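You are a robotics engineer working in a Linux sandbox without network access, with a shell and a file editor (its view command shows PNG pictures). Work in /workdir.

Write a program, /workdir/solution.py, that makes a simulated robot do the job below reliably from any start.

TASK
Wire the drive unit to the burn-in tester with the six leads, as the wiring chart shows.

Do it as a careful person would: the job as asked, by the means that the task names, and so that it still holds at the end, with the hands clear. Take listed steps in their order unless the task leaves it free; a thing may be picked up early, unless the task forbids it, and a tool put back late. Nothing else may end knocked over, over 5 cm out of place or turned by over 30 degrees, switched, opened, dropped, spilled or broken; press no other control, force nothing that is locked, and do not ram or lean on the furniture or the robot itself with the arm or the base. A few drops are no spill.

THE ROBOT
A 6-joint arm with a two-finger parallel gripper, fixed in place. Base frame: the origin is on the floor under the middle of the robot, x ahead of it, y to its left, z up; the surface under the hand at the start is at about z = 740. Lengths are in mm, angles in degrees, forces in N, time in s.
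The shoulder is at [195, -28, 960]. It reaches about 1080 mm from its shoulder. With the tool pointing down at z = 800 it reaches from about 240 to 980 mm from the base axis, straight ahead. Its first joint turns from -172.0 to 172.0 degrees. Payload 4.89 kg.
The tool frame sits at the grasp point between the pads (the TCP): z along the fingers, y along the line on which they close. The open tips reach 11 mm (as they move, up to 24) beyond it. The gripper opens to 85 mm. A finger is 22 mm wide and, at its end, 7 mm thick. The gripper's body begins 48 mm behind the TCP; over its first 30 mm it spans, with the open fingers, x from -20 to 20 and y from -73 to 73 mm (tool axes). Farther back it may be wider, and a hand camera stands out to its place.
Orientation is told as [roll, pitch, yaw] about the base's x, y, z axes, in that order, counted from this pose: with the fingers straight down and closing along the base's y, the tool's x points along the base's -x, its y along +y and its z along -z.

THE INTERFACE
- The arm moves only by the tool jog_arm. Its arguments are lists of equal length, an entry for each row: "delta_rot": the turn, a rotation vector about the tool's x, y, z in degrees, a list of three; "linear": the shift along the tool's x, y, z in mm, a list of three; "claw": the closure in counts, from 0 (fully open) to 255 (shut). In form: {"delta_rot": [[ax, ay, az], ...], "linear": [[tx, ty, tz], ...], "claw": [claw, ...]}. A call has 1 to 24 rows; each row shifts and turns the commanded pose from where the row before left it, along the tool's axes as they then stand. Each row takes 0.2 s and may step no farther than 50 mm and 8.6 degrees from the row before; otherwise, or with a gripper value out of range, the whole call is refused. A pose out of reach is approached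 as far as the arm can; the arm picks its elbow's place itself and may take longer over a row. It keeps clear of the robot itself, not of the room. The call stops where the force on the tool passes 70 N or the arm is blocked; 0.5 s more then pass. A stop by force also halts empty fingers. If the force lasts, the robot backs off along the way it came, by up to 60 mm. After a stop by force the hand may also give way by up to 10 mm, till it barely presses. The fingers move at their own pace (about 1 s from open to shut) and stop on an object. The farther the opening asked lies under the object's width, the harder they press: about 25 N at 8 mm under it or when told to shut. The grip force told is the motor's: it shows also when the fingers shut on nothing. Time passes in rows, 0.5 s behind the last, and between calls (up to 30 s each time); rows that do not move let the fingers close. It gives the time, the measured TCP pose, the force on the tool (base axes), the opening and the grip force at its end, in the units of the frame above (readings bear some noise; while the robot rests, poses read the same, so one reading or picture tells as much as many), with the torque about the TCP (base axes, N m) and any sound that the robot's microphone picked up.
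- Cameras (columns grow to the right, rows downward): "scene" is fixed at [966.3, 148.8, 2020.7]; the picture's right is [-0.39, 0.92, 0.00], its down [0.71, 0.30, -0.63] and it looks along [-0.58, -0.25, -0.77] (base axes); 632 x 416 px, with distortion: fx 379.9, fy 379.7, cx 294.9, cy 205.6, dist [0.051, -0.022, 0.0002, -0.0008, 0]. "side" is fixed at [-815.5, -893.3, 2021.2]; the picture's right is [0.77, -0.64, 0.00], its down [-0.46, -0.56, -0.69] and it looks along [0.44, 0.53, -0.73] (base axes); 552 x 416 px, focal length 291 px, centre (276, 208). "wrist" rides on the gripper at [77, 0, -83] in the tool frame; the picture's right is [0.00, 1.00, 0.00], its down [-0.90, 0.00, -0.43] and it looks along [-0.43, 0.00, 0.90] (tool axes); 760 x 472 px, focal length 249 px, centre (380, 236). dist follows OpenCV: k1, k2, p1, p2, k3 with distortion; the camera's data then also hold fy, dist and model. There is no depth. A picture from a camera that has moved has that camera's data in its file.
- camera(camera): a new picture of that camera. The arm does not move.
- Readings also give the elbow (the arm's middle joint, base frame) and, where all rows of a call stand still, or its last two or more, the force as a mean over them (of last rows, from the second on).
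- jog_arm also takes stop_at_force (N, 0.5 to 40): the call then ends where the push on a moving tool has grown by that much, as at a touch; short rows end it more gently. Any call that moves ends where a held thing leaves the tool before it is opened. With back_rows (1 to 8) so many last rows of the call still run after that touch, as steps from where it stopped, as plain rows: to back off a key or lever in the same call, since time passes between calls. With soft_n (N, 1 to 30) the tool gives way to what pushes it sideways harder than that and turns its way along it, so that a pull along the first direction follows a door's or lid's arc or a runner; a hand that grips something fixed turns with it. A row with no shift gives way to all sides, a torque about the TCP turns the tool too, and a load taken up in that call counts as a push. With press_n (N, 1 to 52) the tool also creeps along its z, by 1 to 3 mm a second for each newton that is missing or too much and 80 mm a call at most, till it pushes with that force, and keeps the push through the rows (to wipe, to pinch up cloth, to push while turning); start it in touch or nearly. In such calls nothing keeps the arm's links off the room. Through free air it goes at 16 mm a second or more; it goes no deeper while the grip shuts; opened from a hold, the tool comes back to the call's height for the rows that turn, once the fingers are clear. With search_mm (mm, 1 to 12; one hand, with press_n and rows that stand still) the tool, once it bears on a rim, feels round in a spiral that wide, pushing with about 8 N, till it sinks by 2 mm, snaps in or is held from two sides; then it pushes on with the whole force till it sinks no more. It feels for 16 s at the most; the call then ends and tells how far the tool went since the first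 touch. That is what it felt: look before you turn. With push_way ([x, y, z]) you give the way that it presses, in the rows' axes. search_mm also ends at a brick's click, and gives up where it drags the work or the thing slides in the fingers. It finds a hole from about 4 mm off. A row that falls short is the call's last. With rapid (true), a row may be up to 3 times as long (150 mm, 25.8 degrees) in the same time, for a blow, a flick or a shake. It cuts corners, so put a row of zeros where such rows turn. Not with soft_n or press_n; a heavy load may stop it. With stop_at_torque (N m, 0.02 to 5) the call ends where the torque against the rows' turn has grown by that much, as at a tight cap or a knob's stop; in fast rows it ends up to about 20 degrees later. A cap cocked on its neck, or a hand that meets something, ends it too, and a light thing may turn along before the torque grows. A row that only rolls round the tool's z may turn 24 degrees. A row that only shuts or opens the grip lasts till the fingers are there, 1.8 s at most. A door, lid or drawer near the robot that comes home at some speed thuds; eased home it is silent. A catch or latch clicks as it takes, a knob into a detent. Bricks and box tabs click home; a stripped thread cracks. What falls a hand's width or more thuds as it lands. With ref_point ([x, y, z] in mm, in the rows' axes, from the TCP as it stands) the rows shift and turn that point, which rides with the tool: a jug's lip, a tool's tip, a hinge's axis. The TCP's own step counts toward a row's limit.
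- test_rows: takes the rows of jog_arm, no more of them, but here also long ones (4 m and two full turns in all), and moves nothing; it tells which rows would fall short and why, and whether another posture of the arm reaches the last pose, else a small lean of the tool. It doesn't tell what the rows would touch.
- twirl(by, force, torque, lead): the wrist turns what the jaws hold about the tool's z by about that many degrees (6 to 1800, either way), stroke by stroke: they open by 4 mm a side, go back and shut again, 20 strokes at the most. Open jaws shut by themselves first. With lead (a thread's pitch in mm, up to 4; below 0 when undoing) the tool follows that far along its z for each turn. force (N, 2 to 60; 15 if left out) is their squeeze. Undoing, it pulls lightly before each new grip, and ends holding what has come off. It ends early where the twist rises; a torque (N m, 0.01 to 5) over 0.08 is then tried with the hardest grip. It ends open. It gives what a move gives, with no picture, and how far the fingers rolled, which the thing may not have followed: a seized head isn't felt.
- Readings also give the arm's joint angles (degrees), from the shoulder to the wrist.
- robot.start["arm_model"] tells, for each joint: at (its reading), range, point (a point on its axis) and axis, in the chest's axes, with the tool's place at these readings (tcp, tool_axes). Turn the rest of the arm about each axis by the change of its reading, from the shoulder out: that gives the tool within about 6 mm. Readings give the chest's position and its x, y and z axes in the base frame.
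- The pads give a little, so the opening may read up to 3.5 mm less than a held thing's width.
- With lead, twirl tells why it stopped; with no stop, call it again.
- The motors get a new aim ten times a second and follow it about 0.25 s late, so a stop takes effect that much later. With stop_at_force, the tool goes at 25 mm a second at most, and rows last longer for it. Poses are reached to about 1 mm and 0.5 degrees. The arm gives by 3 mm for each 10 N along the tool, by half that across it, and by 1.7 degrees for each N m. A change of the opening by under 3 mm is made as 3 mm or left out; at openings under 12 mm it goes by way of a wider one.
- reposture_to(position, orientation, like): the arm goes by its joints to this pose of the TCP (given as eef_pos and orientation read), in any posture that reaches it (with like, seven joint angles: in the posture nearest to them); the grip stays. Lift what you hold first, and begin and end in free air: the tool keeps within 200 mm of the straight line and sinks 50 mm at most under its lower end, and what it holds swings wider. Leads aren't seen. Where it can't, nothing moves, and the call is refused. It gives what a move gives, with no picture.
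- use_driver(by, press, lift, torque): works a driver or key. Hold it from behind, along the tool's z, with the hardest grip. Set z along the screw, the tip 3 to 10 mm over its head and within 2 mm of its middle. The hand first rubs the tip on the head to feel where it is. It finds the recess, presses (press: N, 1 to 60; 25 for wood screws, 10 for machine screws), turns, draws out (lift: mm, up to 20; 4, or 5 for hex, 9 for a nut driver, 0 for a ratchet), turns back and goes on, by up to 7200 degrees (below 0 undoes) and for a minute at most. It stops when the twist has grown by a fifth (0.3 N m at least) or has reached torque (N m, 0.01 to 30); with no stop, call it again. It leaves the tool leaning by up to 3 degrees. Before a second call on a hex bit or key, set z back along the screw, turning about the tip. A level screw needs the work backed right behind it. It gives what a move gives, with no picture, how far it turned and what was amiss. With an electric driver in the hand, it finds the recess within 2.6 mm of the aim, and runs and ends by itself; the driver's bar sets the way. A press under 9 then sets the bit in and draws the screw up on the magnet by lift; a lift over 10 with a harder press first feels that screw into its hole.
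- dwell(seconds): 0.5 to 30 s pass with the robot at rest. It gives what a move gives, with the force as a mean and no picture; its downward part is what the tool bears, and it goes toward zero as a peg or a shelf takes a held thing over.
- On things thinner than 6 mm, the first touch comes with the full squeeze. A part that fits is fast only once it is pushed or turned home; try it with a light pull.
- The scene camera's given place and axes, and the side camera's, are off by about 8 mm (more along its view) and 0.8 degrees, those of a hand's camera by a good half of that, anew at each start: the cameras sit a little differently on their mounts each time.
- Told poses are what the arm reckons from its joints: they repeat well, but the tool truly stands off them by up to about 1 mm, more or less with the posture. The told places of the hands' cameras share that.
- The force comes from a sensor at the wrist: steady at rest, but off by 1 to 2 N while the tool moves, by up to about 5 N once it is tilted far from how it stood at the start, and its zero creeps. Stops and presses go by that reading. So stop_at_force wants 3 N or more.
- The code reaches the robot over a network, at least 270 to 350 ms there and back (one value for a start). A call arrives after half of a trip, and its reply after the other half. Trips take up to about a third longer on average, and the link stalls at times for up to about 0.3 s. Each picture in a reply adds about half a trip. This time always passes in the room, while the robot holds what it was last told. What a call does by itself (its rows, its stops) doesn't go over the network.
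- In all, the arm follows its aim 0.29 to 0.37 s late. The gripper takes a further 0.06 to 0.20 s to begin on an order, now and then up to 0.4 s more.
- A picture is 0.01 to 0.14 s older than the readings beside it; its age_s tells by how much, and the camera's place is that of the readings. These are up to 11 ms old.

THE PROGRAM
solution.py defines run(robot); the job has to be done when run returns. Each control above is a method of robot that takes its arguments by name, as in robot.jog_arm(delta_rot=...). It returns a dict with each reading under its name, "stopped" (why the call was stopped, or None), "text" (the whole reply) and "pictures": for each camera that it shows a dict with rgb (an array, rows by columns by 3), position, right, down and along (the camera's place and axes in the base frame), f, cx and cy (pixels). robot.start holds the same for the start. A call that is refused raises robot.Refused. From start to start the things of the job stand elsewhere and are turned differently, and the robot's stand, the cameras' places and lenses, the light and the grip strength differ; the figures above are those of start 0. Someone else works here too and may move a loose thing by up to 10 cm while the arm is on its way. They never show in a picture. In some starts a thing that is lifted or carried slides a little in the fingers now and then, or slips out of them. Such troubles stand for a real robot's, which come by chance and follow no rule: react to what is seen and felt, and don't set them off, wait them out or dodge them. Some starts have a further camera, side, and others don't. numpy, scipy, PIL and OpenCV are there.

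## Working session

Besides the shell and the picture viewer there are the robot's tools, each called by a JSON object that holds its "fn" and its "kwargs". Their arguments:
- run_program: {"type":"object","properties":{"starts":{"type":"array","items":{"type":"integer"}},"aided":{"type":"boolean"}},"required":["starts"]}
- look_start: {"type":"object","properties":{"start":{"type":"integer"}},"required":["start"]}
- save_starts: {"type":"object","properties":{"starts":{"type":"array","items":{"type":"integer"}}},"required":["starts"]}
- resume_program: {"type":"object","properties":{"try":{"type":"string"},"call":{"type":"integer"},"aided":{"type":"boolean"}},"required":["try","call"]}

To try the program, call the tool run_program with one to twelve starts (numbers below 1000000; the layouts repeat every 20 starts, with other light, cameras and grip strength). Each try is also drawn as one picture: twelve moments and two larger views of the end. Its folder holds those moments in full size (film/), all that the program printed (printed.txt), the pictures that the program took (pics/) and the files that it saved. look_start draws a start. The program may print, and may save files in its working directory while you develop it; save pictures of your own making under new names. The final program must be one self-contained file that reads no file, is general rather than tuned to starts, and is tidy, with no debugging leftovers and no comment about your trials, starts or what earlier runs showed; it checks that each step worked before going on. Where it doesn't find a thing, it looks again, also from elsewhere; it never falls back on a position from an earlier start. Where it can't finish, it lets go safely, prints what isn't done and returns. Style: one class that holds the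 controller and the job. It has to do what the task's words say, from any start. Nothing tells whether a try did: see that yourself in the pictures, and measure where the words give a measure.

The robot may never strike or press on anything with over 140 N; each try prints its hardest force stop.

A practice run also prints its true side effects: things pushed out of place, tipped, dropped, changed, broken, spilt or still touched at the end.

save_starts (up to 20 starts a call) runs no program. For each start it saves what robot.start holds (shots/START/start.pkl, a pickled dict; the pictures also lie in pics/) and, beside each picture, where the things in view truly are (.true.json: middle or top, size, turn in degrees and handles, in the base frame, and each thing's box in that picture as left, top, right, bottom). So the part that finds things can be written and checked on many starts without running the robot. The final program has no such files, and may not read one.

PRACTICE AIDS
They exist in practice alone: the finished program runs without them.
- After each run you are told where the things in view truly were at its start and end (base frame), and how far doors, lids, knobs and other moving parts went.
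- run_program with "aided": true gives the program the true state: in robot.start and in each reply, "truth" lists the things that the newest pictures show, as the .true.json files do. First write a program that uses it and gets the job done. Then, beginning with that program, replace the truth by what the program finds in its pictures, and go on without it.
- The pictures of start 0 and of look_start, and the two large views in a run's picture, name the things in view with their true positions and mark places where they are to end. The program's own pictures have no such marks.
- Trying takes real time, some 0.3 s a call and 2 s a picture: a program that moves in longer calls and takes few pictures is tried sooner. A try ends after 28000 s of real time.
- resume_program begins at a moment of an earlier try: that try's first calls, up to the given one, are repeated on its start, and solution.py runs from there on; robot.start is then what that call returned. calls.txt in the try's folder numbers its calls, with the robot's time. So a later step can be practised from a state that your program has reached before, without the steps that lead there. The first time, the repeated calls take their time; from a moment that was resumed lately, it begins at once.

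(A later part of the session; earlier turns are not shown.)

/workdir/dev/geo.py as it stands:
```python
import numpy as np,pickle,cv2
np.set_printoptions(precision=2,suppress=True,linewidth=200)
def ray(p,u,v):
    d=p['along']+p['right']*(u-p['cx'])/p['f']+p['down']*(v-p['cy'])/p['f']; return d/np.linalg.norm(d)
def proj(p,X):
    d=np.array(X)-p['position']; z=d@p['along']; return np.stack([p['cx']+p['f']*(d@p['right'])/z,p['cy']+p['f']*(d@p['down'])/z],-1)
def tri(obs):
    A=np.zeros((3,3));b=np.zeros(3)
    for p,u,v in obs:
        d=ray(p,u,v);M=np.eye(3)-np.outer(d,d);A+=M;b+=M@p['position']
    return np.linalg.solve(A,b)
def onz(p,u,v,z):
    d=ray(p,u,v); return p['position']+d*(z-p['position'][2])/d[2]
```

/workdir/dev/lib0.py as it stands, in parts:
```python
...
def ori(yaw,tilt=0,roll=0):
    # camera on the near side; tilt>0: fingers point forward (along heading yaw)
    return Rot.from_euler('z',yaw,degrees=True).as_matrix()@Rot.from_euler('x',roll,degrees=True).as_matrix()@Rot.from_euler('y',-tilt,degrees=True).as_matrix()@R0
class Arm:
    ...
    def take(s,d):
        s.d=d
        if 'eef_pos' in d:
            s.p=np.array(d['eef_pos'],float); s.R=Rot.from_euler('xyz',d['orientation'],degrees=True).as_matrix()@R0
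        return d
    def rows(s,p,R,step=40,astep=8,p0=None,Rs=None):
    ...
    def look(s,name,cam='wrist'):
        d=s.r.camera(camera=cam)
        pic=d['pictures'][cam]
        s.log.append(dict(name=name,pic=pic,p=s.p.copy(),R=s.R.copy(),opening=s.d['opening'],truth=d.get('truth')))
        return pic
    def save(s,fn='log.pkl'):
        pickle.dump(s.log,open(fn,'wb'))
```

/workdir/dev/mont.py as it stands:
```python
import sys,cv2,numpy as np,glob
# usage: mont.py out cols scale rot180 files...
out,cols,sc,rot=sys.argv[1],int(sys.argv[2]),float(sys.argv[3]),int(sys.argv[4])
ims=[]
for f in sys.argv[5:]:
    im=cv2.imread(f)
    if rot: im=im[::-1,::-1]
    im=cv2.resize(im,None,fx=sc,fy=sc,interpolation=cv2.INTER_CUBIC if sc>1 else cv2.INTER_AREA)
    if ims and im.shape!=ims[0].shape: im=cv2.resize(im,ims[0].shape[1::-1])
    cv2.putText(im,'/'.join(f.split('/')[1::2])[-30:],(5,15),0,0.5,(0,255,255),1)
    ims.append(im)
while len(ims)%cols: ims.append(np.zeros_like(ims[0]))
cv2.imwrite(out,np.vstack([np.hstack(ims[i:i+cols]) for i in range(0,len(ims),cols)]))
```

View /workdir/pics/a.png

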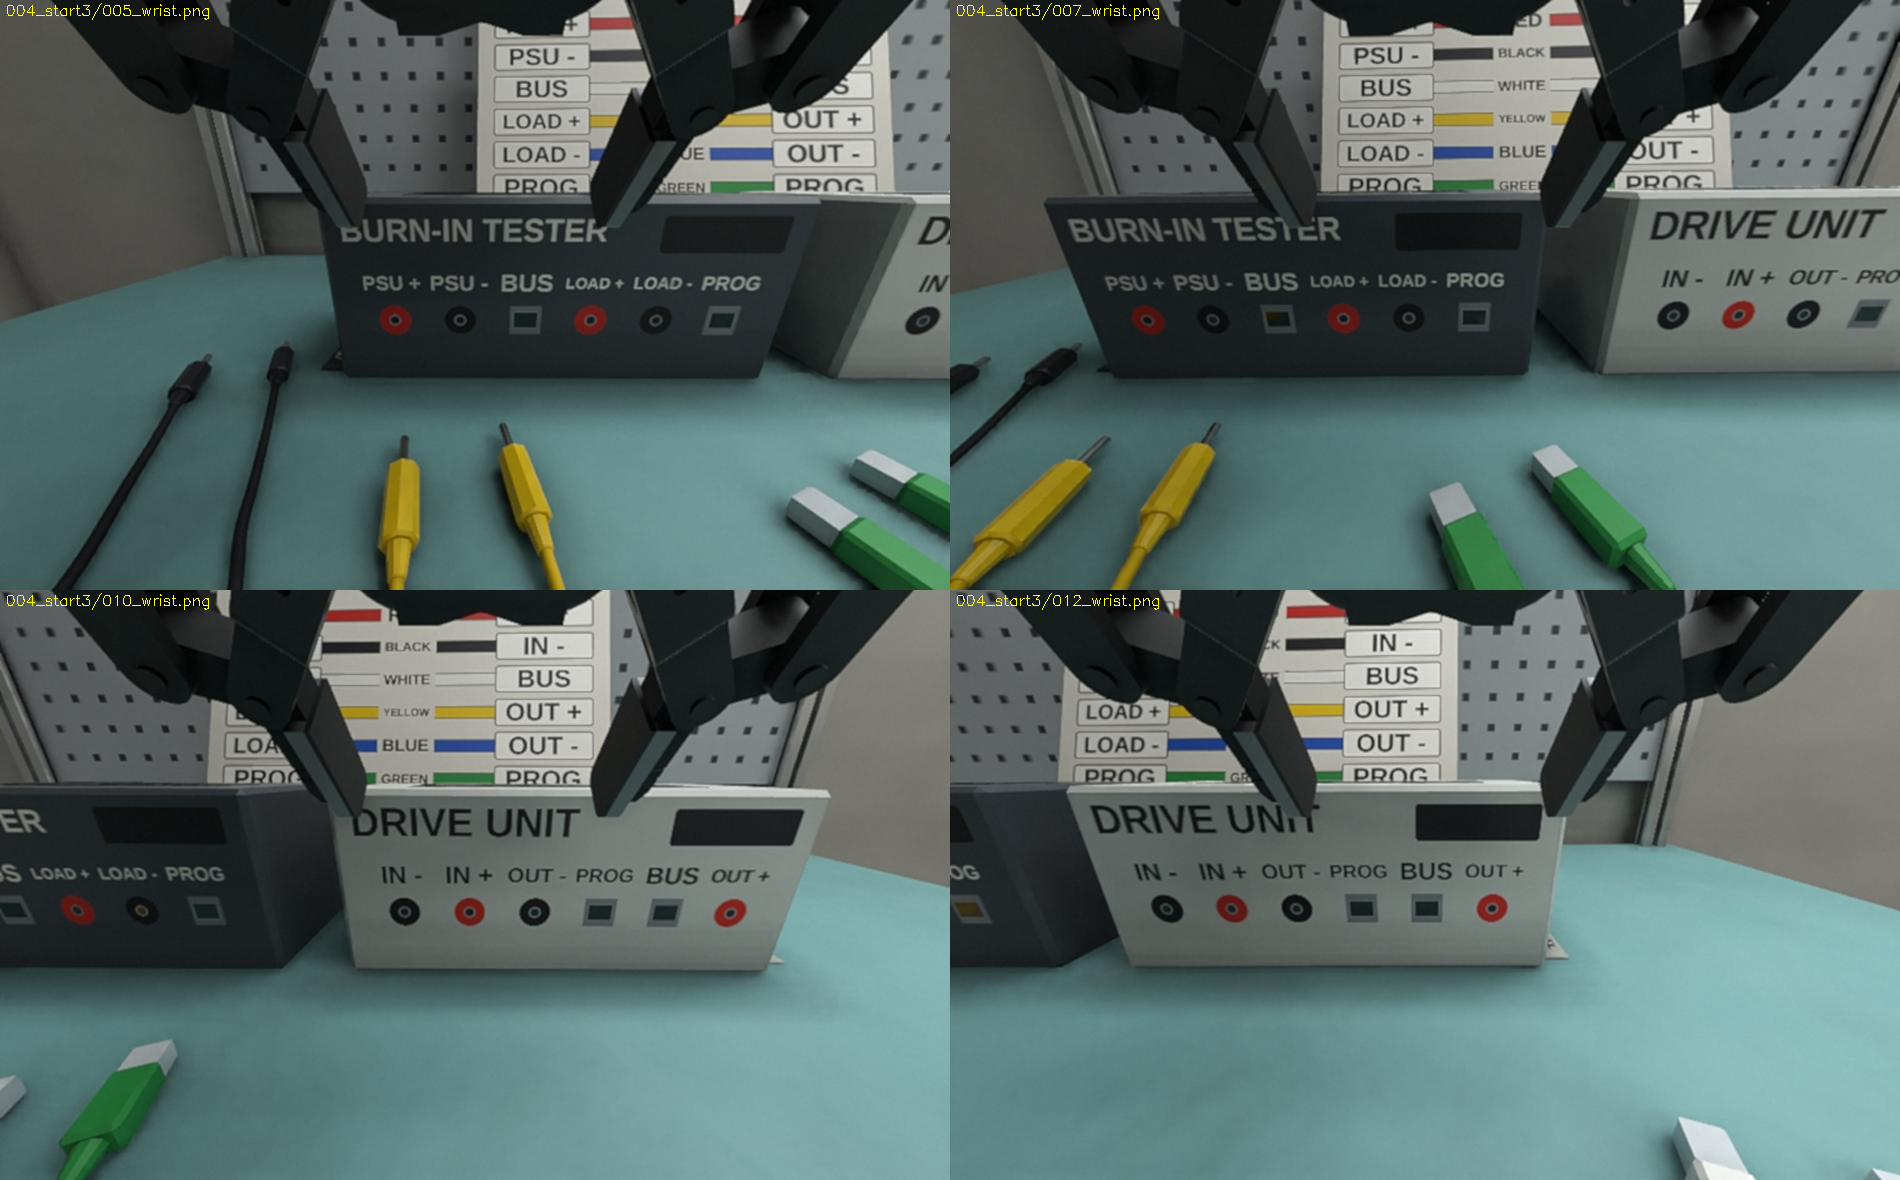

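View /workdir/pics/b.png

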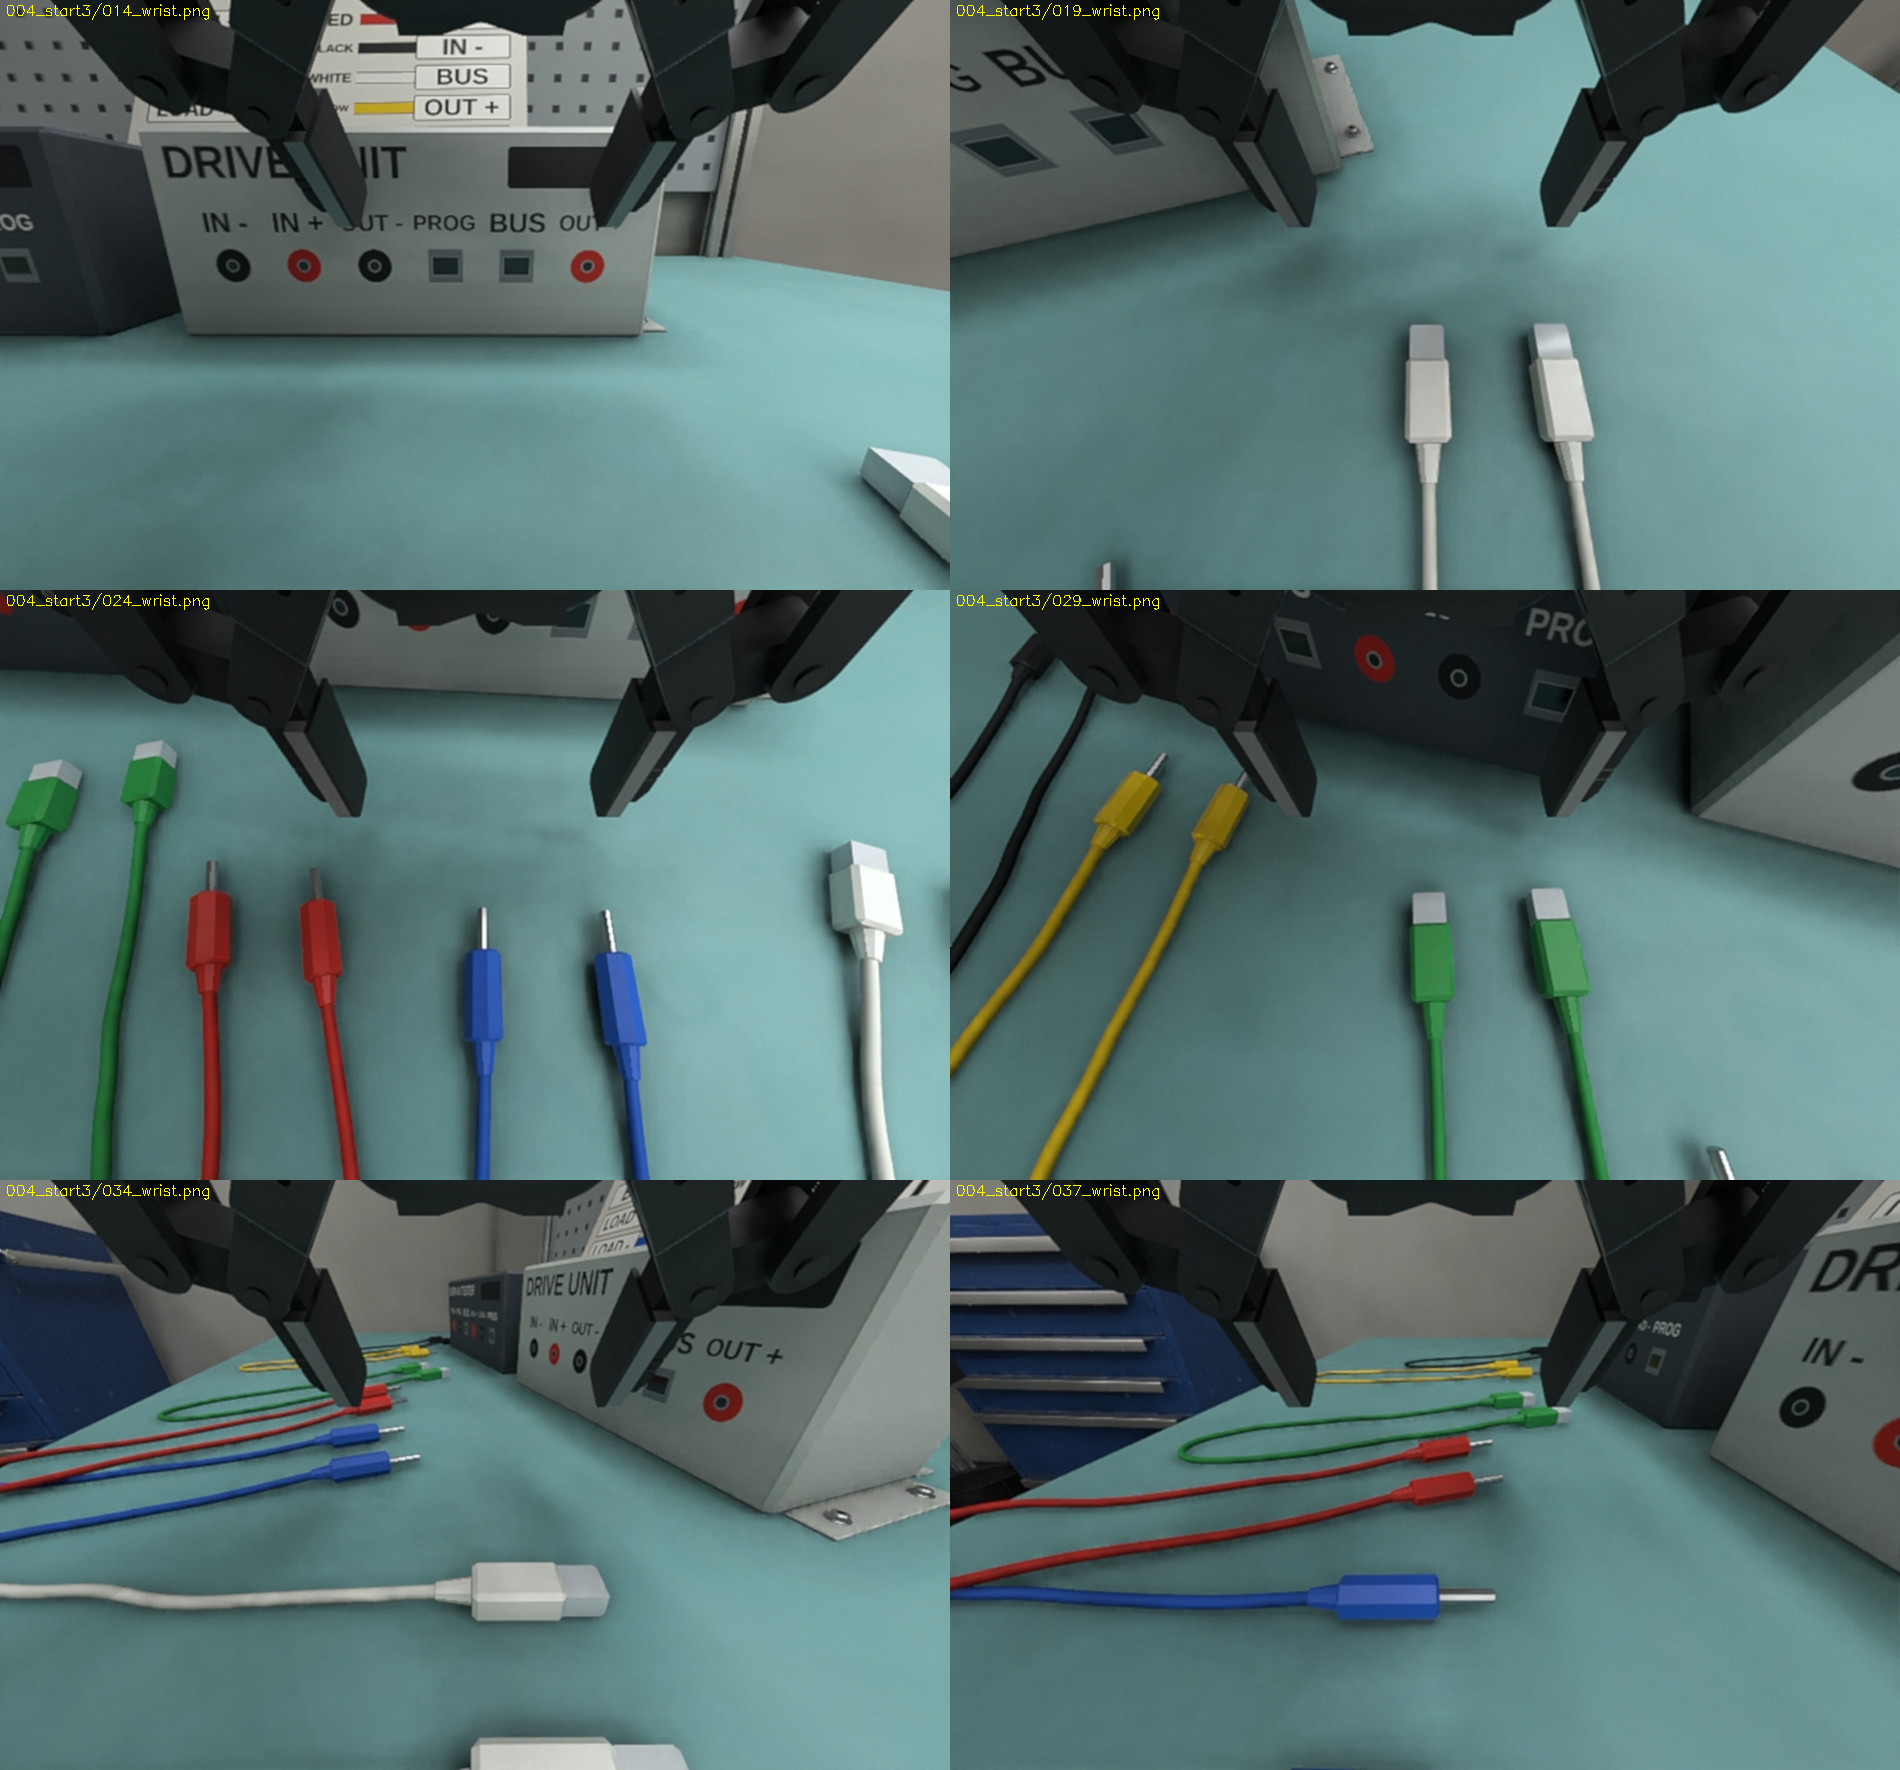

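```bash
cd /workdir; cat > dev/ba0.py <<'E'
import sys;sys.path.insert(0,'dev')
from geo import *
from scipy.optimize import least_squares
from scipy.spatial.transform import Rotation as Rot
L=pickle.load(open('runs/004_start3/log.pkl','rb'))
f=lambda x,y,ox,oy:(760-(x-ox+.5)/1.25,472-(y-oy+.5)/1.25)
obs=[]
def add(i,ox,oy,pts):
    for k,(x,y) in pts.items(): obs.append((i,k,*f(x,y,ox,oy)))
add(1,0,0,{0:(395,319.5),1:(460,320),2:(525,320),3:(590,320),4:(655.5,320),5:(721,320),6:(922,320)})
add(2,950,0,{0:(1147,319.5),1:(1212.5,319.5),2:(1278,319),3:(1343,318),4:(1408.5,318),5:(1474,317.5),6:(1672.5,315.5),7:(1738,314.5),8:(1803,314),9:(1868,313.5)})
add(3,0,590,{3:(77,910),4:(142,910),5:(207,911),6:(404.5,911.5),7:(469.5,912),8:(534.5,912),9:(599.5,912),10:(665,912.5),11:(730,913)})
add(4,950,590,{6:(1166,908.5),7:(1231.5,908.5),8:(1296.5,908.5),9:(1361.5,908.5),10:(1426.5,908),11:(1492,908)})
add(5,0,0,{6:(233,265.5),7:(304,265.5),8:(375,265.5),9:(445.5,266),10:(516.5,266),11:(587.5,266)})
add(6,950,0,{9:(1003,151),10:(1116,130)})
add(8,950,590,{3:(1374,659),4:(1459,677.5)})
add(9,0,1180,{11:(722,1402),6:(534,1347),7:(554,1353),8:(579,1361)})
add(10,950,1180,{6:(1801,1406)})
def cam(l,x):
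    p=dict(l['pic']);R=l['R'];dR=R@Rot.from_rotvec(x[3:6],degrees=True).as_matrix()@R.T
    p['position']=p['position']+R@x[:3]
    for k in('right','down','along'):p[k]=dR@p[k]
    return p
def sock(x,k):
    c=x[6+3*(k//6):9+3*(k//6)];a=np.radians(c[2]);return np.r_[c[:2]+(k%6-2.5)*x[13]*np.array([np.sin(a),-np.cos(a)]),x[12]]
def res(x):
    return np.concatenate([proj(cam(L[i],x),sock(x,k))-(u,v) for i,k,u,v in obs]+[x[:3]/8,x[3:6]/1])
r=least_squares(res,np.r_[np.zeros(6),690,-430,-45,490,-630,-45,778,36])
print(r.x,np.abs(r.fun).max(),r.fun.std());print(np.sqrt(np.diag(np.linalg.inv(r.jac.T@r.jac)))*.5)
x=r.x
for k in range(12):print(k,sock(x,k))
out=[]
for i,un in((1,0),(2,0),(4,1),(5,1)):
    c=x[6+3*un:9+3*un];a=np.radians(c[2]);e=np.array([np.sin(a),-np.cos(a),0])
    A,B=np.meshgrid(np.arange(-130,130,1/7),np.arange(75,-45,-1/7))
    X=np.r_[c[:2],x[12]]+A[...,None]*e+B[...,None]*np.array([0,0,1.])
    m=proj(cam(L[i],x),X).astype('f4')
    out.append(cv2.remap(L[i]['pic']['rgb'],m[...,0],m[...,1],cv2.INTER_CUBIC))
cv2.imwrite('pics/a.png',np.vstack([np.clip(out[1]*1.8,0,255).astype('u1'),out[2]])[...,::-1])
E
python3 dev/ba0.py
```

```text
[   1.77    1.03    2.8    -0.16   -0.01    0.02  689.89 -415.23  -45.1   484.32 -620.17  -45.04  780.85   36.08] 2.118455804083169 0.33706064180674433
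[0.25 0.42 0.25 0.03 0.11 0.03 0.3  0.31 0.12 0.29 0.28 0.08 0.33 0.03]
0 [ 753.77 -351.57  780.85]
1 [ 728.22 -377.03  780.85]
2 [ 702.67 -402.5   780.85]
3 [ 677.12 -427.97  780.85]
4 [ 651.56 -453.43  780.85]
5 [ 626.01 -478.9   780.85]
6 [ 548.13 -556.43  780.85]
7 [ 522.61 -581.93  780.85]
8 [ 497.08 -607.42  780.85]
9 [ 471.56 -632.91  780.85]
10 [ 446.03 -658.41  780.85]
11 [ 420.51 -683.9   780.85]
```

View /workdir/pics/a.png

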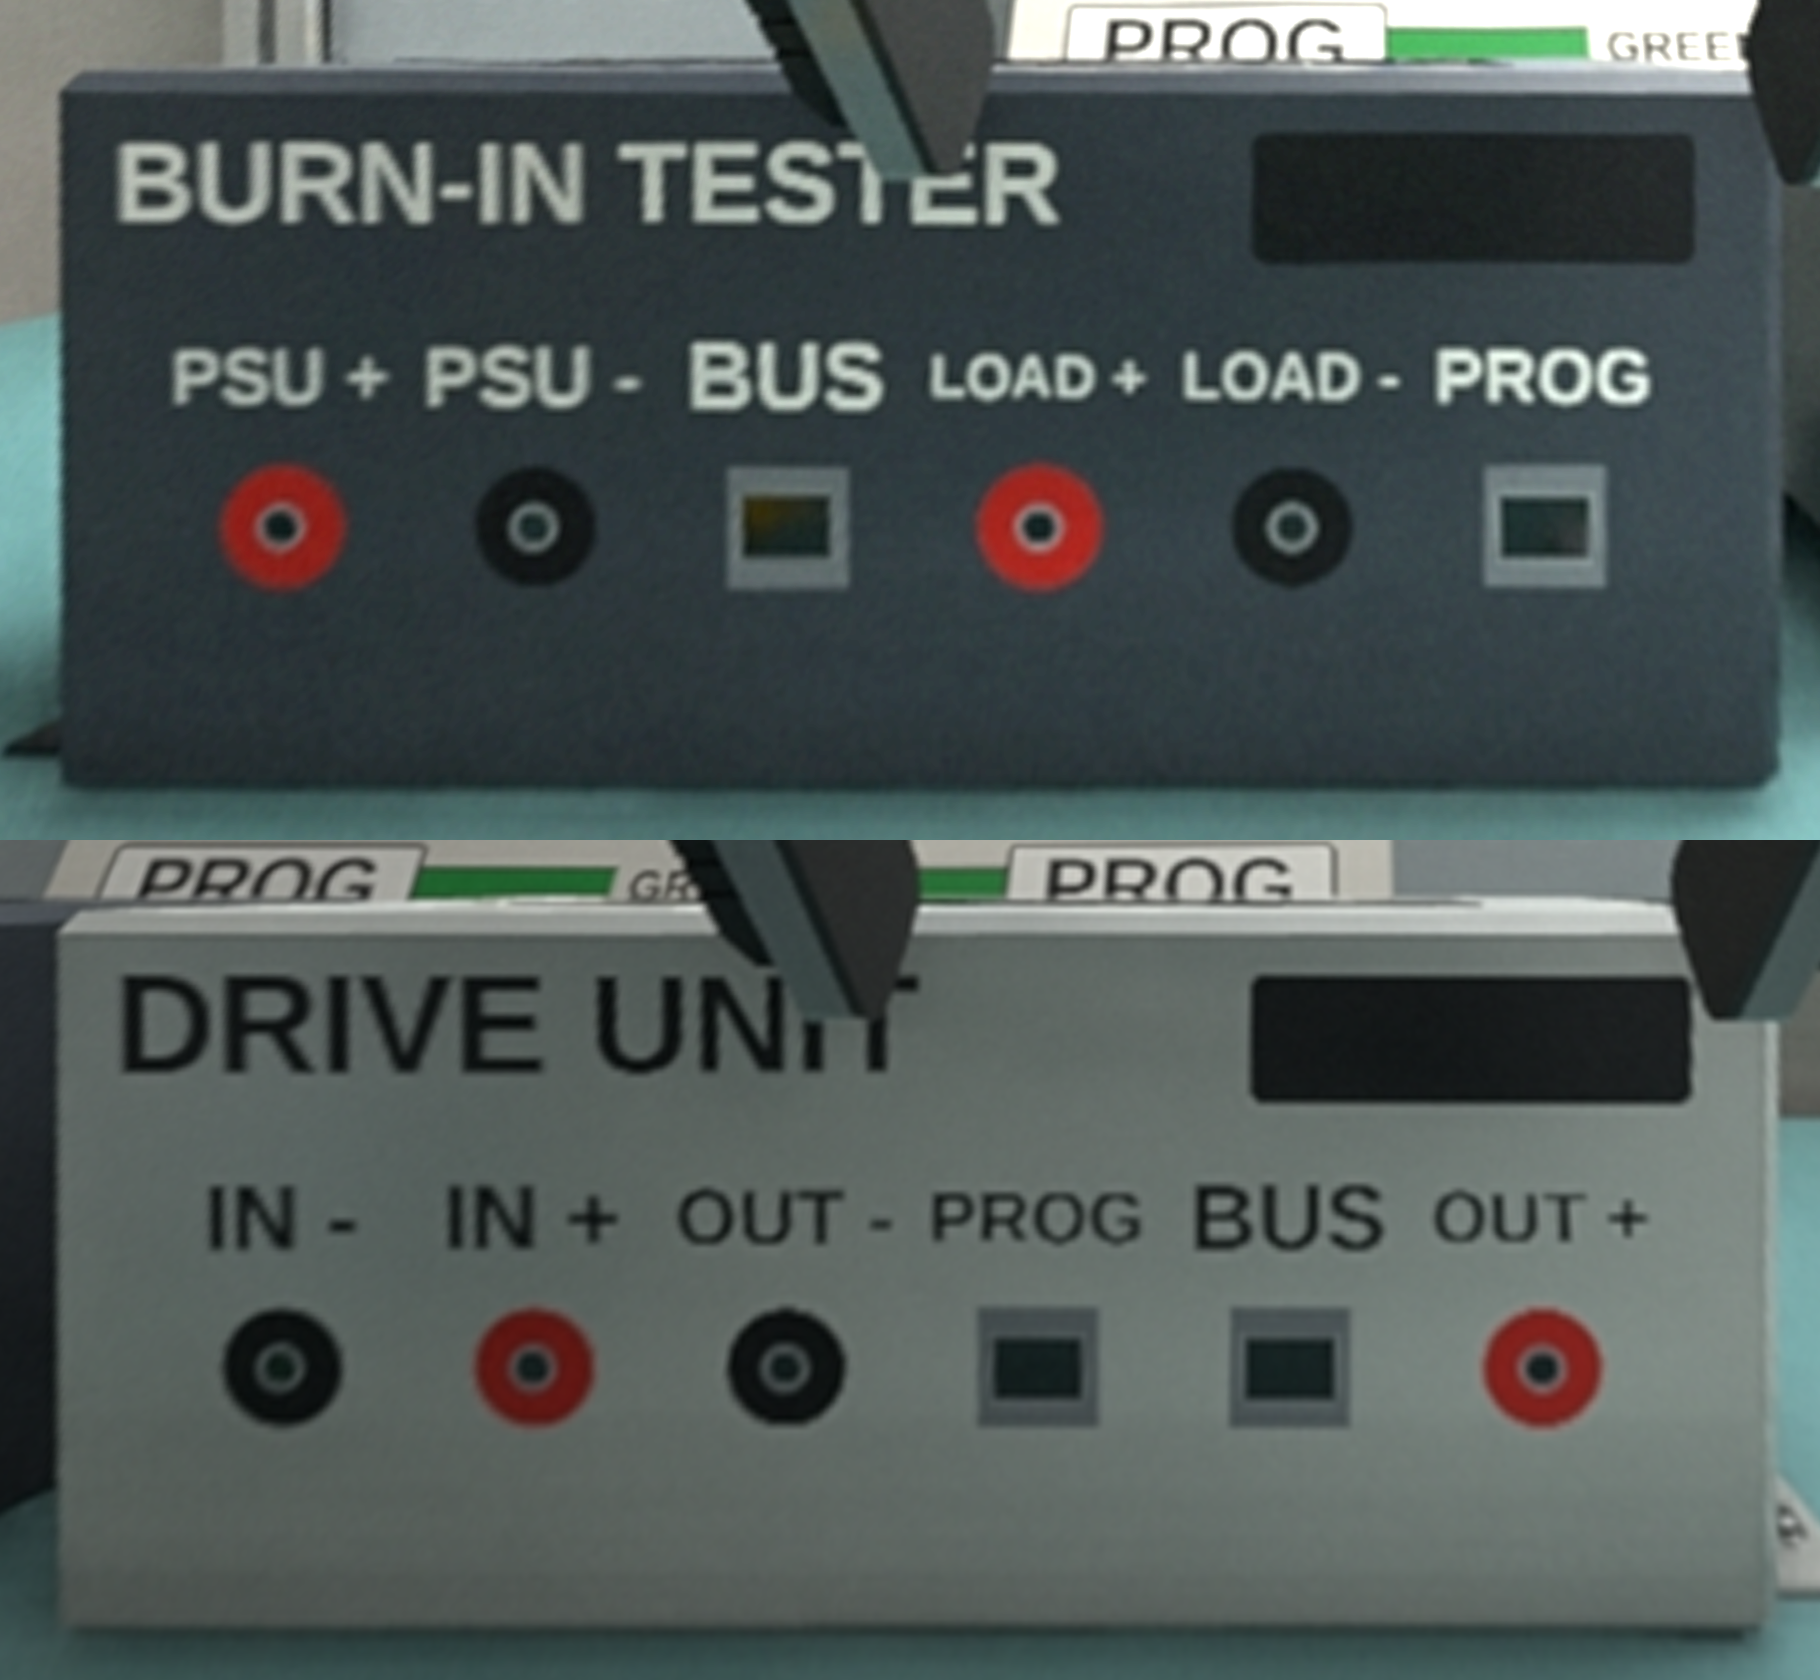

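```bash
cd /workdir; python3 - <<'E'
import sys;sys.path.insert(0,'dev')
from geo import *
L=pickle.load(open('runs/004_start3/log.pkl','rb'))
np.set_printoptions(precision=4)
for l in L:
    p=l['pic'];print(l['R'].T@(p['position']-l['p']),l['R'].T@p['along'],l['R'].T@p['right'])
E
cat > dev/e3.py <<'E'
z=np.array([0,0,1.])
def hd(y): return np.array([np.cos(np.radians(y)),np.sin(np.radians(y)),0])
class Arm2(Arm):
    # tracks the commanded pose
    def __init__(s,r):
        super().__init__(r); s.cp=s.p.copy(); s.cR=s.R.copy()
    def go(s,p,R=None,step=40,astep=8,claw=None,hold=0,**kw):
        R=s.cR if R is None else R
        if claw is not None: s.claw=claw
        L,A=s.rows(p,R,step,astep,s.cp,s.cR)
        L+=[[0,0,0]]*hold;A+=[[0,0,0]]*hold
        for i in range(0,len(L),24):
            t=time.time()
            d=s.take(s.r.jog_arm(linear=L[i:i+24],delta_rot=A[i:i+24],claw=[s.claw]*len(L[i:i+24]),**kw))
            B=Rot.from_euler('z',45,degrees=True).as_matrix()
            print('go',B@np.array(p),'err',B@(s.p-p),'rot',Rot.from_matrix(R.T@s.R).as_rotvec(degrees=True).round(1),'F',(B@d['force']).round(1),'T',(B@d['torque']).round(2),'op',d['opening'],d['gripper_force'],d['stopped'] or '',[ (k,v) for k,v in d.items() if 'sound' in k],'t',d['time_s'],round(time.time()-t,1))
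            if d['stopped']: break
        s.cp,s.cR=(s.p.copy(),s.R.copy()) if d['stopped'] else (np.array(p,float),R)
        return d
def sock(k):
    c=np.array([689.89,-415.23,780.5]) if k<6 else np.array([484.32,-620.17,780.5])
    return c+(k%6-2.5)*36*hd(-135)
TH=15
def pick(a,c,y,L,back):
    # c: middle of the whole plug, L its length; finger-tip centre goes 'back' behind the tip
    R=ori(y,TH); tip=np.r_[c,0]+hd(y)*L/2
    t=tip-back*hd(y); t[2]=740+1+11*np.sin(np.radians(TH))
    p=t-23.5*R[:,2]
    a.go(p+70*z,R,claw=175); a.go(p+15*z); a.look('pre'); a.go(p,step=5)
    a.go(p,claw=255,hold=2); a.look('grip')
    off=tip.copy(); off[2]=746 if L==44 else 745.5
    off=a.R.T@(off-a.p); off[1]=0
    a.go(a.cp+50*z,step=20); a.look('lift')
    return off
def insert(a,k,off,depth,dy=0,dz=0):
    R=ori(-45,TH); s=sock(k)+dy*hd(45)+dz*z; u=hd(-45)
    a.go(s-40*u-R@off+15*z,R,step=25)
    a.go(s-6*u-R@off,step=15); a.look('front')
    for d in np.arange(0,depth+8,2):
        r=a.go(s+d*u-R@off,step=1,hold=2)
        if r['force']@u<-25: break
    a.look('in')
    a.go(a.cp,claw=200,hold=2); a.look('open')
    a.go(a.cp+60*z-20*u,step=20); a.look('after'); a.look('scene','scene')
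    a.go(a.cp+120*z-100*u,ori(-45,10)); a.look('after2')
def run(robot):
    a=Arm2(robot)
    off=pick(a,[664,-347],-35,44,32); insert(a,3,off,16)
    off=pick(a,[568.5,-399],-24,38,27); insert(a,5,off,12)
    a.save()
E
cat dev/lib0.py dev/e3.py > solution.py
```

```text
[ 76.5732  -0.6765 -82.924 ] [-0.4295 -0.0003  0.9031] [0.0007 1.     0.0006]
[ 76.1315  -1.7998 -82.7783] [-0.4303 -0.0002  0.9027] [0.0001 1.     0.0002]
[ 76.0469  -1.0033 -82.847 ] [-0.4302 -0.0004  0.9027] [-0.0004  1.      0.0002]
[ 76.2666  -0.2846 -82.6246] [-0.4305 -0.0024  0.9026] [-0.0003  1.      0.0025]
[ 76.5009  -0.4198 -82.3011] [-0.4303 -0.003   0.9027] [-0.0014  1.      0.0027]
[ 76.7541  -0.0991 -82.9169] [-0.4311  0.0023  0.9023] [ 0.0006  1.     -0.0021]
[ 76.408   -0.6772 -82.9645] [-0.4305  0.0009  0.9025] [ 0.0003  1.     -0.0008]
[ 76.4686  -0.7423 -83.4087] [-0.43   -0.001   0.9029] [-0.0009  1.      0.0006]
[ 76.7097  -0.9683 -83.3039] [-0.4306 -0.0011  0.9025] [-0.0013  1.      0.0006]
[ 77.5357  -0.7915 -83.7237] [-0.4293 -0.0005  0.9032] [0.0003 1.     0.0007]
[ 77.5078  -0.1643 -83.462 ] [-0.4307 -0.0016  0.9025] [-0.0015  1.      0.0011]
[ 77.3304   0.1069 -83.2318] [-0.4292 -0.0005  0.9032] [-0.0018  1.     -0.0003]
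```

{"fn": "run_program", "kwargs": {"starts": [3]}}

```text
start 3: the program ran to its end; ended at 86 s after 60 calls; force stops 0; side effects: none; picture: runs/005_start3/film.png
truly, at the start (base frame, mm): red test lead middle [323.0, -399.0, 743.0]; red test plug middle [464.0, -439.0, 746.0], turned -111.0 degrees; red test plug middle [434.0, -468.0, 746.0], turned -113.0 degrees; black test lead middle [699.0, -236.0, 742.0]; black test plug middle [836.0, -264.0, 746.0], turned -111.0 degrees; black test plug middle [820.0, -305.0, 746.0], turned -111.0 degrees; white test lead middle [231.0, -522.0, 742.0]; white test plug middle [313.0, -634.0, 745.0], turned -153.0 degrees; white test plug middle [274.0, -654.0, 745.0], turned -153.0 degrees; yellow test lead middle [564.0, -250.0, 742.0]; yellow test plug middle [689.0, -311.0, 746.0], turned -125.0 degrees; yellow test plug middle [664.0, -347.0, 746.0], turned -125.0 degrees; blue test lead middle [265.0, -427.0, 743.0]; blue test plug middle [382.0, -503.0, 746.0], turned -130.0 degrees; blue test plug middle [353.0, -537.0, 746.0], turned -131.0 degrees; green test lead middle [434.0, -367.0, 742.0]
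truly, at the end (base frame, mm): red test lead middle [323.0, -399.0, 743.0]; red test plug middle [464.0, -439.0, 746.0], turned -111.0 degrees; red test plug middle [434.0, -468.0, 746.0], turned -113.0 degrees; black test lead middle [699.0, -236.0, 742.0]; black test plug middle [836.0, -264.0, 746.0], turned -111.0 degrees; black test plug middle [820.0, -305.0, 746.0], turned -111.0 degrees; white test lead middle [231.0, -522.0, 742.0]; white test plug middle [313.0, -634.0, 745.0], turned -153.0 degrees; white test plug middle [274.0, -654.0, 745.0], turned -153.0 degrees; yellow test lead middle [564.0, -304.0, 751.0]; yellow test plug middle [691.0, -310.0, 746.0], turned -125.0 degrees; yellow test plug middle [672.0, -422.0, 780.0], turned -135.0 degrees; blue test lead middle [265.0, -427.0, 743.0]; blue test plug middle [382.0, -503.0, 746.0], turned -130.0 degrees; blue test plug middle [353.0, -537.0, 746.0], turned -131.0 degrees; green test lead middle [502.0, -363.0, 753.0]
66.55] err [-0.5   0.31 -0.35] rot [-0.2 -0.1 -0.2] F [-0.1 -0.   2.4] T [-0.03  0.08 -0.04] op 26.6 0.1  [] t 50.0 1.4
go [670.98 114.81 766.55] err [-0.36  0.03  0.05] rot [-0.1 -0.1 -0.2] F [ 0.2 -1.2  2.8] T [-0.12  0.01 -0.04] op 14.1 42.0  [] t 52.1 2.4
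go [670.98 114.81 816.55] err [-0.85  0.52 -0.85] rot [-0.2 -0.1 -0.2] F [-0.3 -0.  -0.1] T [-0.02 -0.02 -0.05] op 14.1 42.3  [] t 54.1 3.0
go [708.07 104.21 816.66] err [-0.32  0.37 -0.96] rot [ 0.  -0.  -0.2] F [0.1 0.1 0. ] T [-0.04  0.04 -0.05] op 14.1 42.1  [] t 56.1 2.8
go [742.07 104.21 801.66] err [-0.31  0.86 -0.96] rot [ 0.1  0.1 -0.3] F [-0.3  0.6 -0.1] T [-0.09 -0.04 -0.06] op 14.1 41.5  [] t 57.6 2.8
go [748.07 104.21 801.66] err [-0.94  0.86 -0.66] rot [ 0.  -0.  -0.3] F [-0.6  0.5  1.7] T [-0.06 -0.03 -0.02] op 14.1 41.9  [] t 60.8 6.4
go [750.07 104.21 801.66] err [-1.88  0.65 -0.46] rot [ 0.1  0.1 -0.2] F [-2.5  0.1  0.4] T [-0.09  0.05 -0.06] op 14.1 41.5  [] t 62.7 3.5
go [752.07 104.21 801.66] err [-2.04  0.79 -0.76] rot [ 0.1  0.1 -0.2] F [-6.2 -0.3  2.5] T [-0.11  0.02 -0.08] op 14.1 41.7  [] t 64.6 3.8
go [754.07 104.21 801.66] err [-2.27  0.44 -0.36] rot [ 0.   0.1 -0.3] F [-5.4  0.8  2.9] T [-0.09  0.08 -0.05] op 14.1 41.7  [] t 66.3 2.7
go [756.07 104.21 801.66] err [-3.21  0.51 -0.26] rot [ 0.   0.3 -0.3] F [-9.5  1.   3.7] T [-0.08  0.08 -0.04] op 14.1 42.0  [] t 68.2 3.8
go [758.07 104.21 801.66] err [-4.36  0.51 -0.26] rot [ 0.   0.4 -0.3] F [-12.6   0.4   4.6] T [-0.06  0.15 -0.04] op 14.1 41.8  [] t 70.2 2.8
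go [760.07 104.21 801.66] err [-3.04  0.44 -0.16] rot [ 0.1  0.2 -0.3] F [-8.2  0.3  3.5] T [-0.07  0.06 -0.05] op 14.1 42.0  [] t 71.9 2.9
go [762.07 104.21 801.66] err [-3.98  0.51 -0.16] rot [ 0.   0.3 -0.3] F [-11.6   1.    4.5] T [-0.05  0.08 -0.05] op 14.1 42.0  [] t 73.8 3.1
go [764.07 104.21 801.66] err [-5.77  0.58 -0.06] rot [ 0.   0.6 -0.2] F [-17.7  -0.    5.8] T [-0.06  0.17 -0.08] op 14.1 42.4  [] t 75.5 2.4
go [766.07 104.21 801.66] err [-7.7   0.65  0.04] rot [ 0.1  0.7 -0.2] F [-21.3  -0.6   6.4] T [-0.07  0.18 -0.1 ] op 14.1 41.2  [] t 77.4 2.4
go [766.07 104.21 801.66] err [-7.77  0.58  0.04] rot [ 0.1  0.7 -0.2] F [-0.6  0.3  0.5] T [-0.04 -0.04 -0.05] op 18.9 0.1  [] t 80.6 3.1
go [746.07 104.21 861.66] err [-0.78  0.3  -1.76] rot [ 0.1  0.2 -0.1] F [0.3 0.3 0. ] T [-0.04  0.04 -0.05] op 18.9 0.1  [] t 82.8 1.6
go [646.07 104.21 981.66] err [-1.47  0.01 -1.26] rot [ 0.1 -0.1 -0.1] F [0.2 0.2 0.2] T [-0.02  0.06 -0.04] op 18.9 0.2  [] t 85.3 1.4
```

```bash
cd /workdir; head -24 runs/005_start3/printed.txt; F=(runs/005_start3/pics/*wrist.png); python3 dev/mont.py pics/a.png 3 0.85 1 ${F[@]:1:16}
```

```text
go [699.05 221.36 836.55] err [-0.14  0.95 -0.15] rot [-0.1  0.1  0.1] F [-0.2  0.5  0.6] T [-0.06 -0.02 -0.05] op 26.3 0.0  [] t 2.4 2.0
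go [699.05 221.36 781.55] err [0.21 0.6  0.25] rot [-0.2 -0.   0.1] F [-0.1  0.4  0.8] T [-0.07  0.03 -0.05] op 26.3 0.0  [] t 3.7 1.2
go [699.05 221.36 766.55] err [0.28 0.53 0.35] rot [-0.2 -0.   0.1] F [-0.4  0.3  0.5] T [-0.04 -0.03 -0.05] op 26.3 0.0  [] t 5.7 1.3
go [699.05 221.36 766.55] err [0.28 0.53 0.35] rot [-0.2 -0.   0.1] F [-0.1  0.4  0.5] T [-0.05  0.02 -0.04] op 12.6 42.2  [] t 7.8 3.0
go [699.05 221.36 816.55] err [ 0.07  0.46 -0.25] rot [-0.2 -0.   0.1] F [-0.1  0.4 -0.2] T [-0.05 -0.01 -0.08] op 12.6 41.6  [] t 9.8 2.4
go [703.72 176.21 816.4 ] err [0.13 0.28 0.7 ] rot [-0.3  0.  -0.1] F [-0.3  0.6  0.1] T [-0.08 -0.02 -0.06] op 12.6 41.7  [] t 11.6 2.5
go [737.72 176.21 801.4 ] err [0.21 0.28 0.  ] rot [-0.2  0.  -0.1] F [-0.2  0.6  0.2] T [-0.09 -0.01 -0.06] op 12.6 41.2  [] t 13.1 3.7
go [743.72 176.21 801.4 ] err [-0.06  0.63  0.  ] rot [-0.2  0.  -0.1] F [-0.4 -0.  -0.4] T [-0.03 -0.   -0.05] op 12.6 41.8  [] t 16.2 4.7
go [745.72 176.21 801.4 ] err [-0.86  0.56 -0.5 ] rot [-0.2  0.1 -0.1] F [-1.8 -1.  -0.3] T [-0.06  0.02 -0.08] op 12.6 41.8  [] t 18.2 3.2
go [747.72 176.21 801.4 ] err [-1.16  0.7  -0.6 ] rot [-0.2  0.2  0. ] F [-3.3 -1.2 -0.3] T [-0.11  0.1  -0.11] op 12.6 41.3  [] t 20.1 3.1
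go [749.72 176.21 801.4 ] err [-0.12  0.77 -0.6 ] rot [-0.4  0.1 -0.2] F [-2.8  0.6  0. ] T [-0.05  0.04 -0.03] op 12.6 41.7  [] t 21.8 2.7
go [751.72 176.21 801.4 ] err [-1.13  0.35 -0.5 ] rot [-0.2  0.1 -0.1] F [-3.   0.1  0.2] T [-0.08  0.03 -0.06] op 12.6 41.9  [] t 23.7 2.9
go [753.72 176.21 801.4 ] err [-2.    0.49 -0.5 ] rot [-0.2  0.2 -0.1] F [-5.7 -0.7  0.7] T [-0.08  0.04 -0.07] op 12.6 42.0  [] t 25.6 3.5
go [755.72 176.21 801.4 ] err [-3.08  0.56 -0.4 ] rot [-0.4  0.4 -0.2] F [-9.5  1.   1. ] T [-0.04  0.08  0.  ] op 12.6 41.7  [] t 27.4 2.6
go [757.72 176.21 801.4 ] err [-3.95  0.56 -0.4 ] rot [-0.3  0.6 -0.2] F [-13.2   0.1   1.2] T [-0.01  0.16 -0.01] op 12.6 41.9  [] t 29.2 2.7
go [759.72 176.21 801.4 ] err [-2.48  0.49 -0.6 ] rot [-0.2  0.4 -0.1] F [-8.6 -0.1  0. ] T [-0.05  0.09 -0.04] op 12.6 41.6  [] t 31.0 3.3
go [761.72 176.21 801.4 ] err [-3.64  0.35 -0.3 ] rot [-0.4  0.4 -0.2] F [-11.2   0.7   0.6] T [-0.02  0.08 -0.03] op 12.6 41.5  [] t 32.9 2.5
go [763.72 176.21 801.4 ] err [-5.56  0.42 -0.2 ] rot [-0.2  0.7 -0.1] F [-17.2  -0.5   2. ] T [-0.05  0.16 -0.08] op 12.6 42.1  [] t 34.8 2.3
go [765.72 176.21 801.4 ] err [-7.42  0.56 -0.3 ] rot [-0.1  0.9  0. ] F [-23.8  -1.7   5.1] T [-0.07  0.18 -0.09] op 12.6 41.6  [] t 36.7 3.4
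go [765.72 176.21 801.4 ] err [-7.49  0.63 -0.3 ] rot [-0.1  0.8  0. ] F [-0.8  0.1  0.1] T [-0.03 -0.1  -0.04] op 18.1 0.1  [] t 39.7 3.3
go [745.72 176.21 861.4 ] err [-0.43  0.56 -0.8 ] rot [-0.3  0.2  0. ] F [0.6 0.3 0.3] T [-0.03  0.1  -0.04] op 18.1 0.0  [] t 41.9 1.7
go [645.72 176.21 981.4 ] err [-0.35  0.07 -1.2 ] rot [-0.2 -0.2 -0.1] F [0.3 0.4 0.1] T [-0.04  0.02 -0.04] op 18.1 0.1  [] t 44.5 1.4
go [670.98 114.81 836.55] err [-0.36  0.31 -1.15] rot [-0.3 -0.1 -0.2] F [-0.6  0.1  0.5] T [-0.02 -0.05 -0.04] op 26.6 0.0  [] t 46.7 1.6
go [670.98 114.81 781.55] err [-0.43  0.52 -0.65] rot [-0.3 -0.1 -0.2] F [0.1 0.1 0.9] T [-0.05  0.06 -0.03] op 26.6 0.0  [] t 48.0 1.0
```

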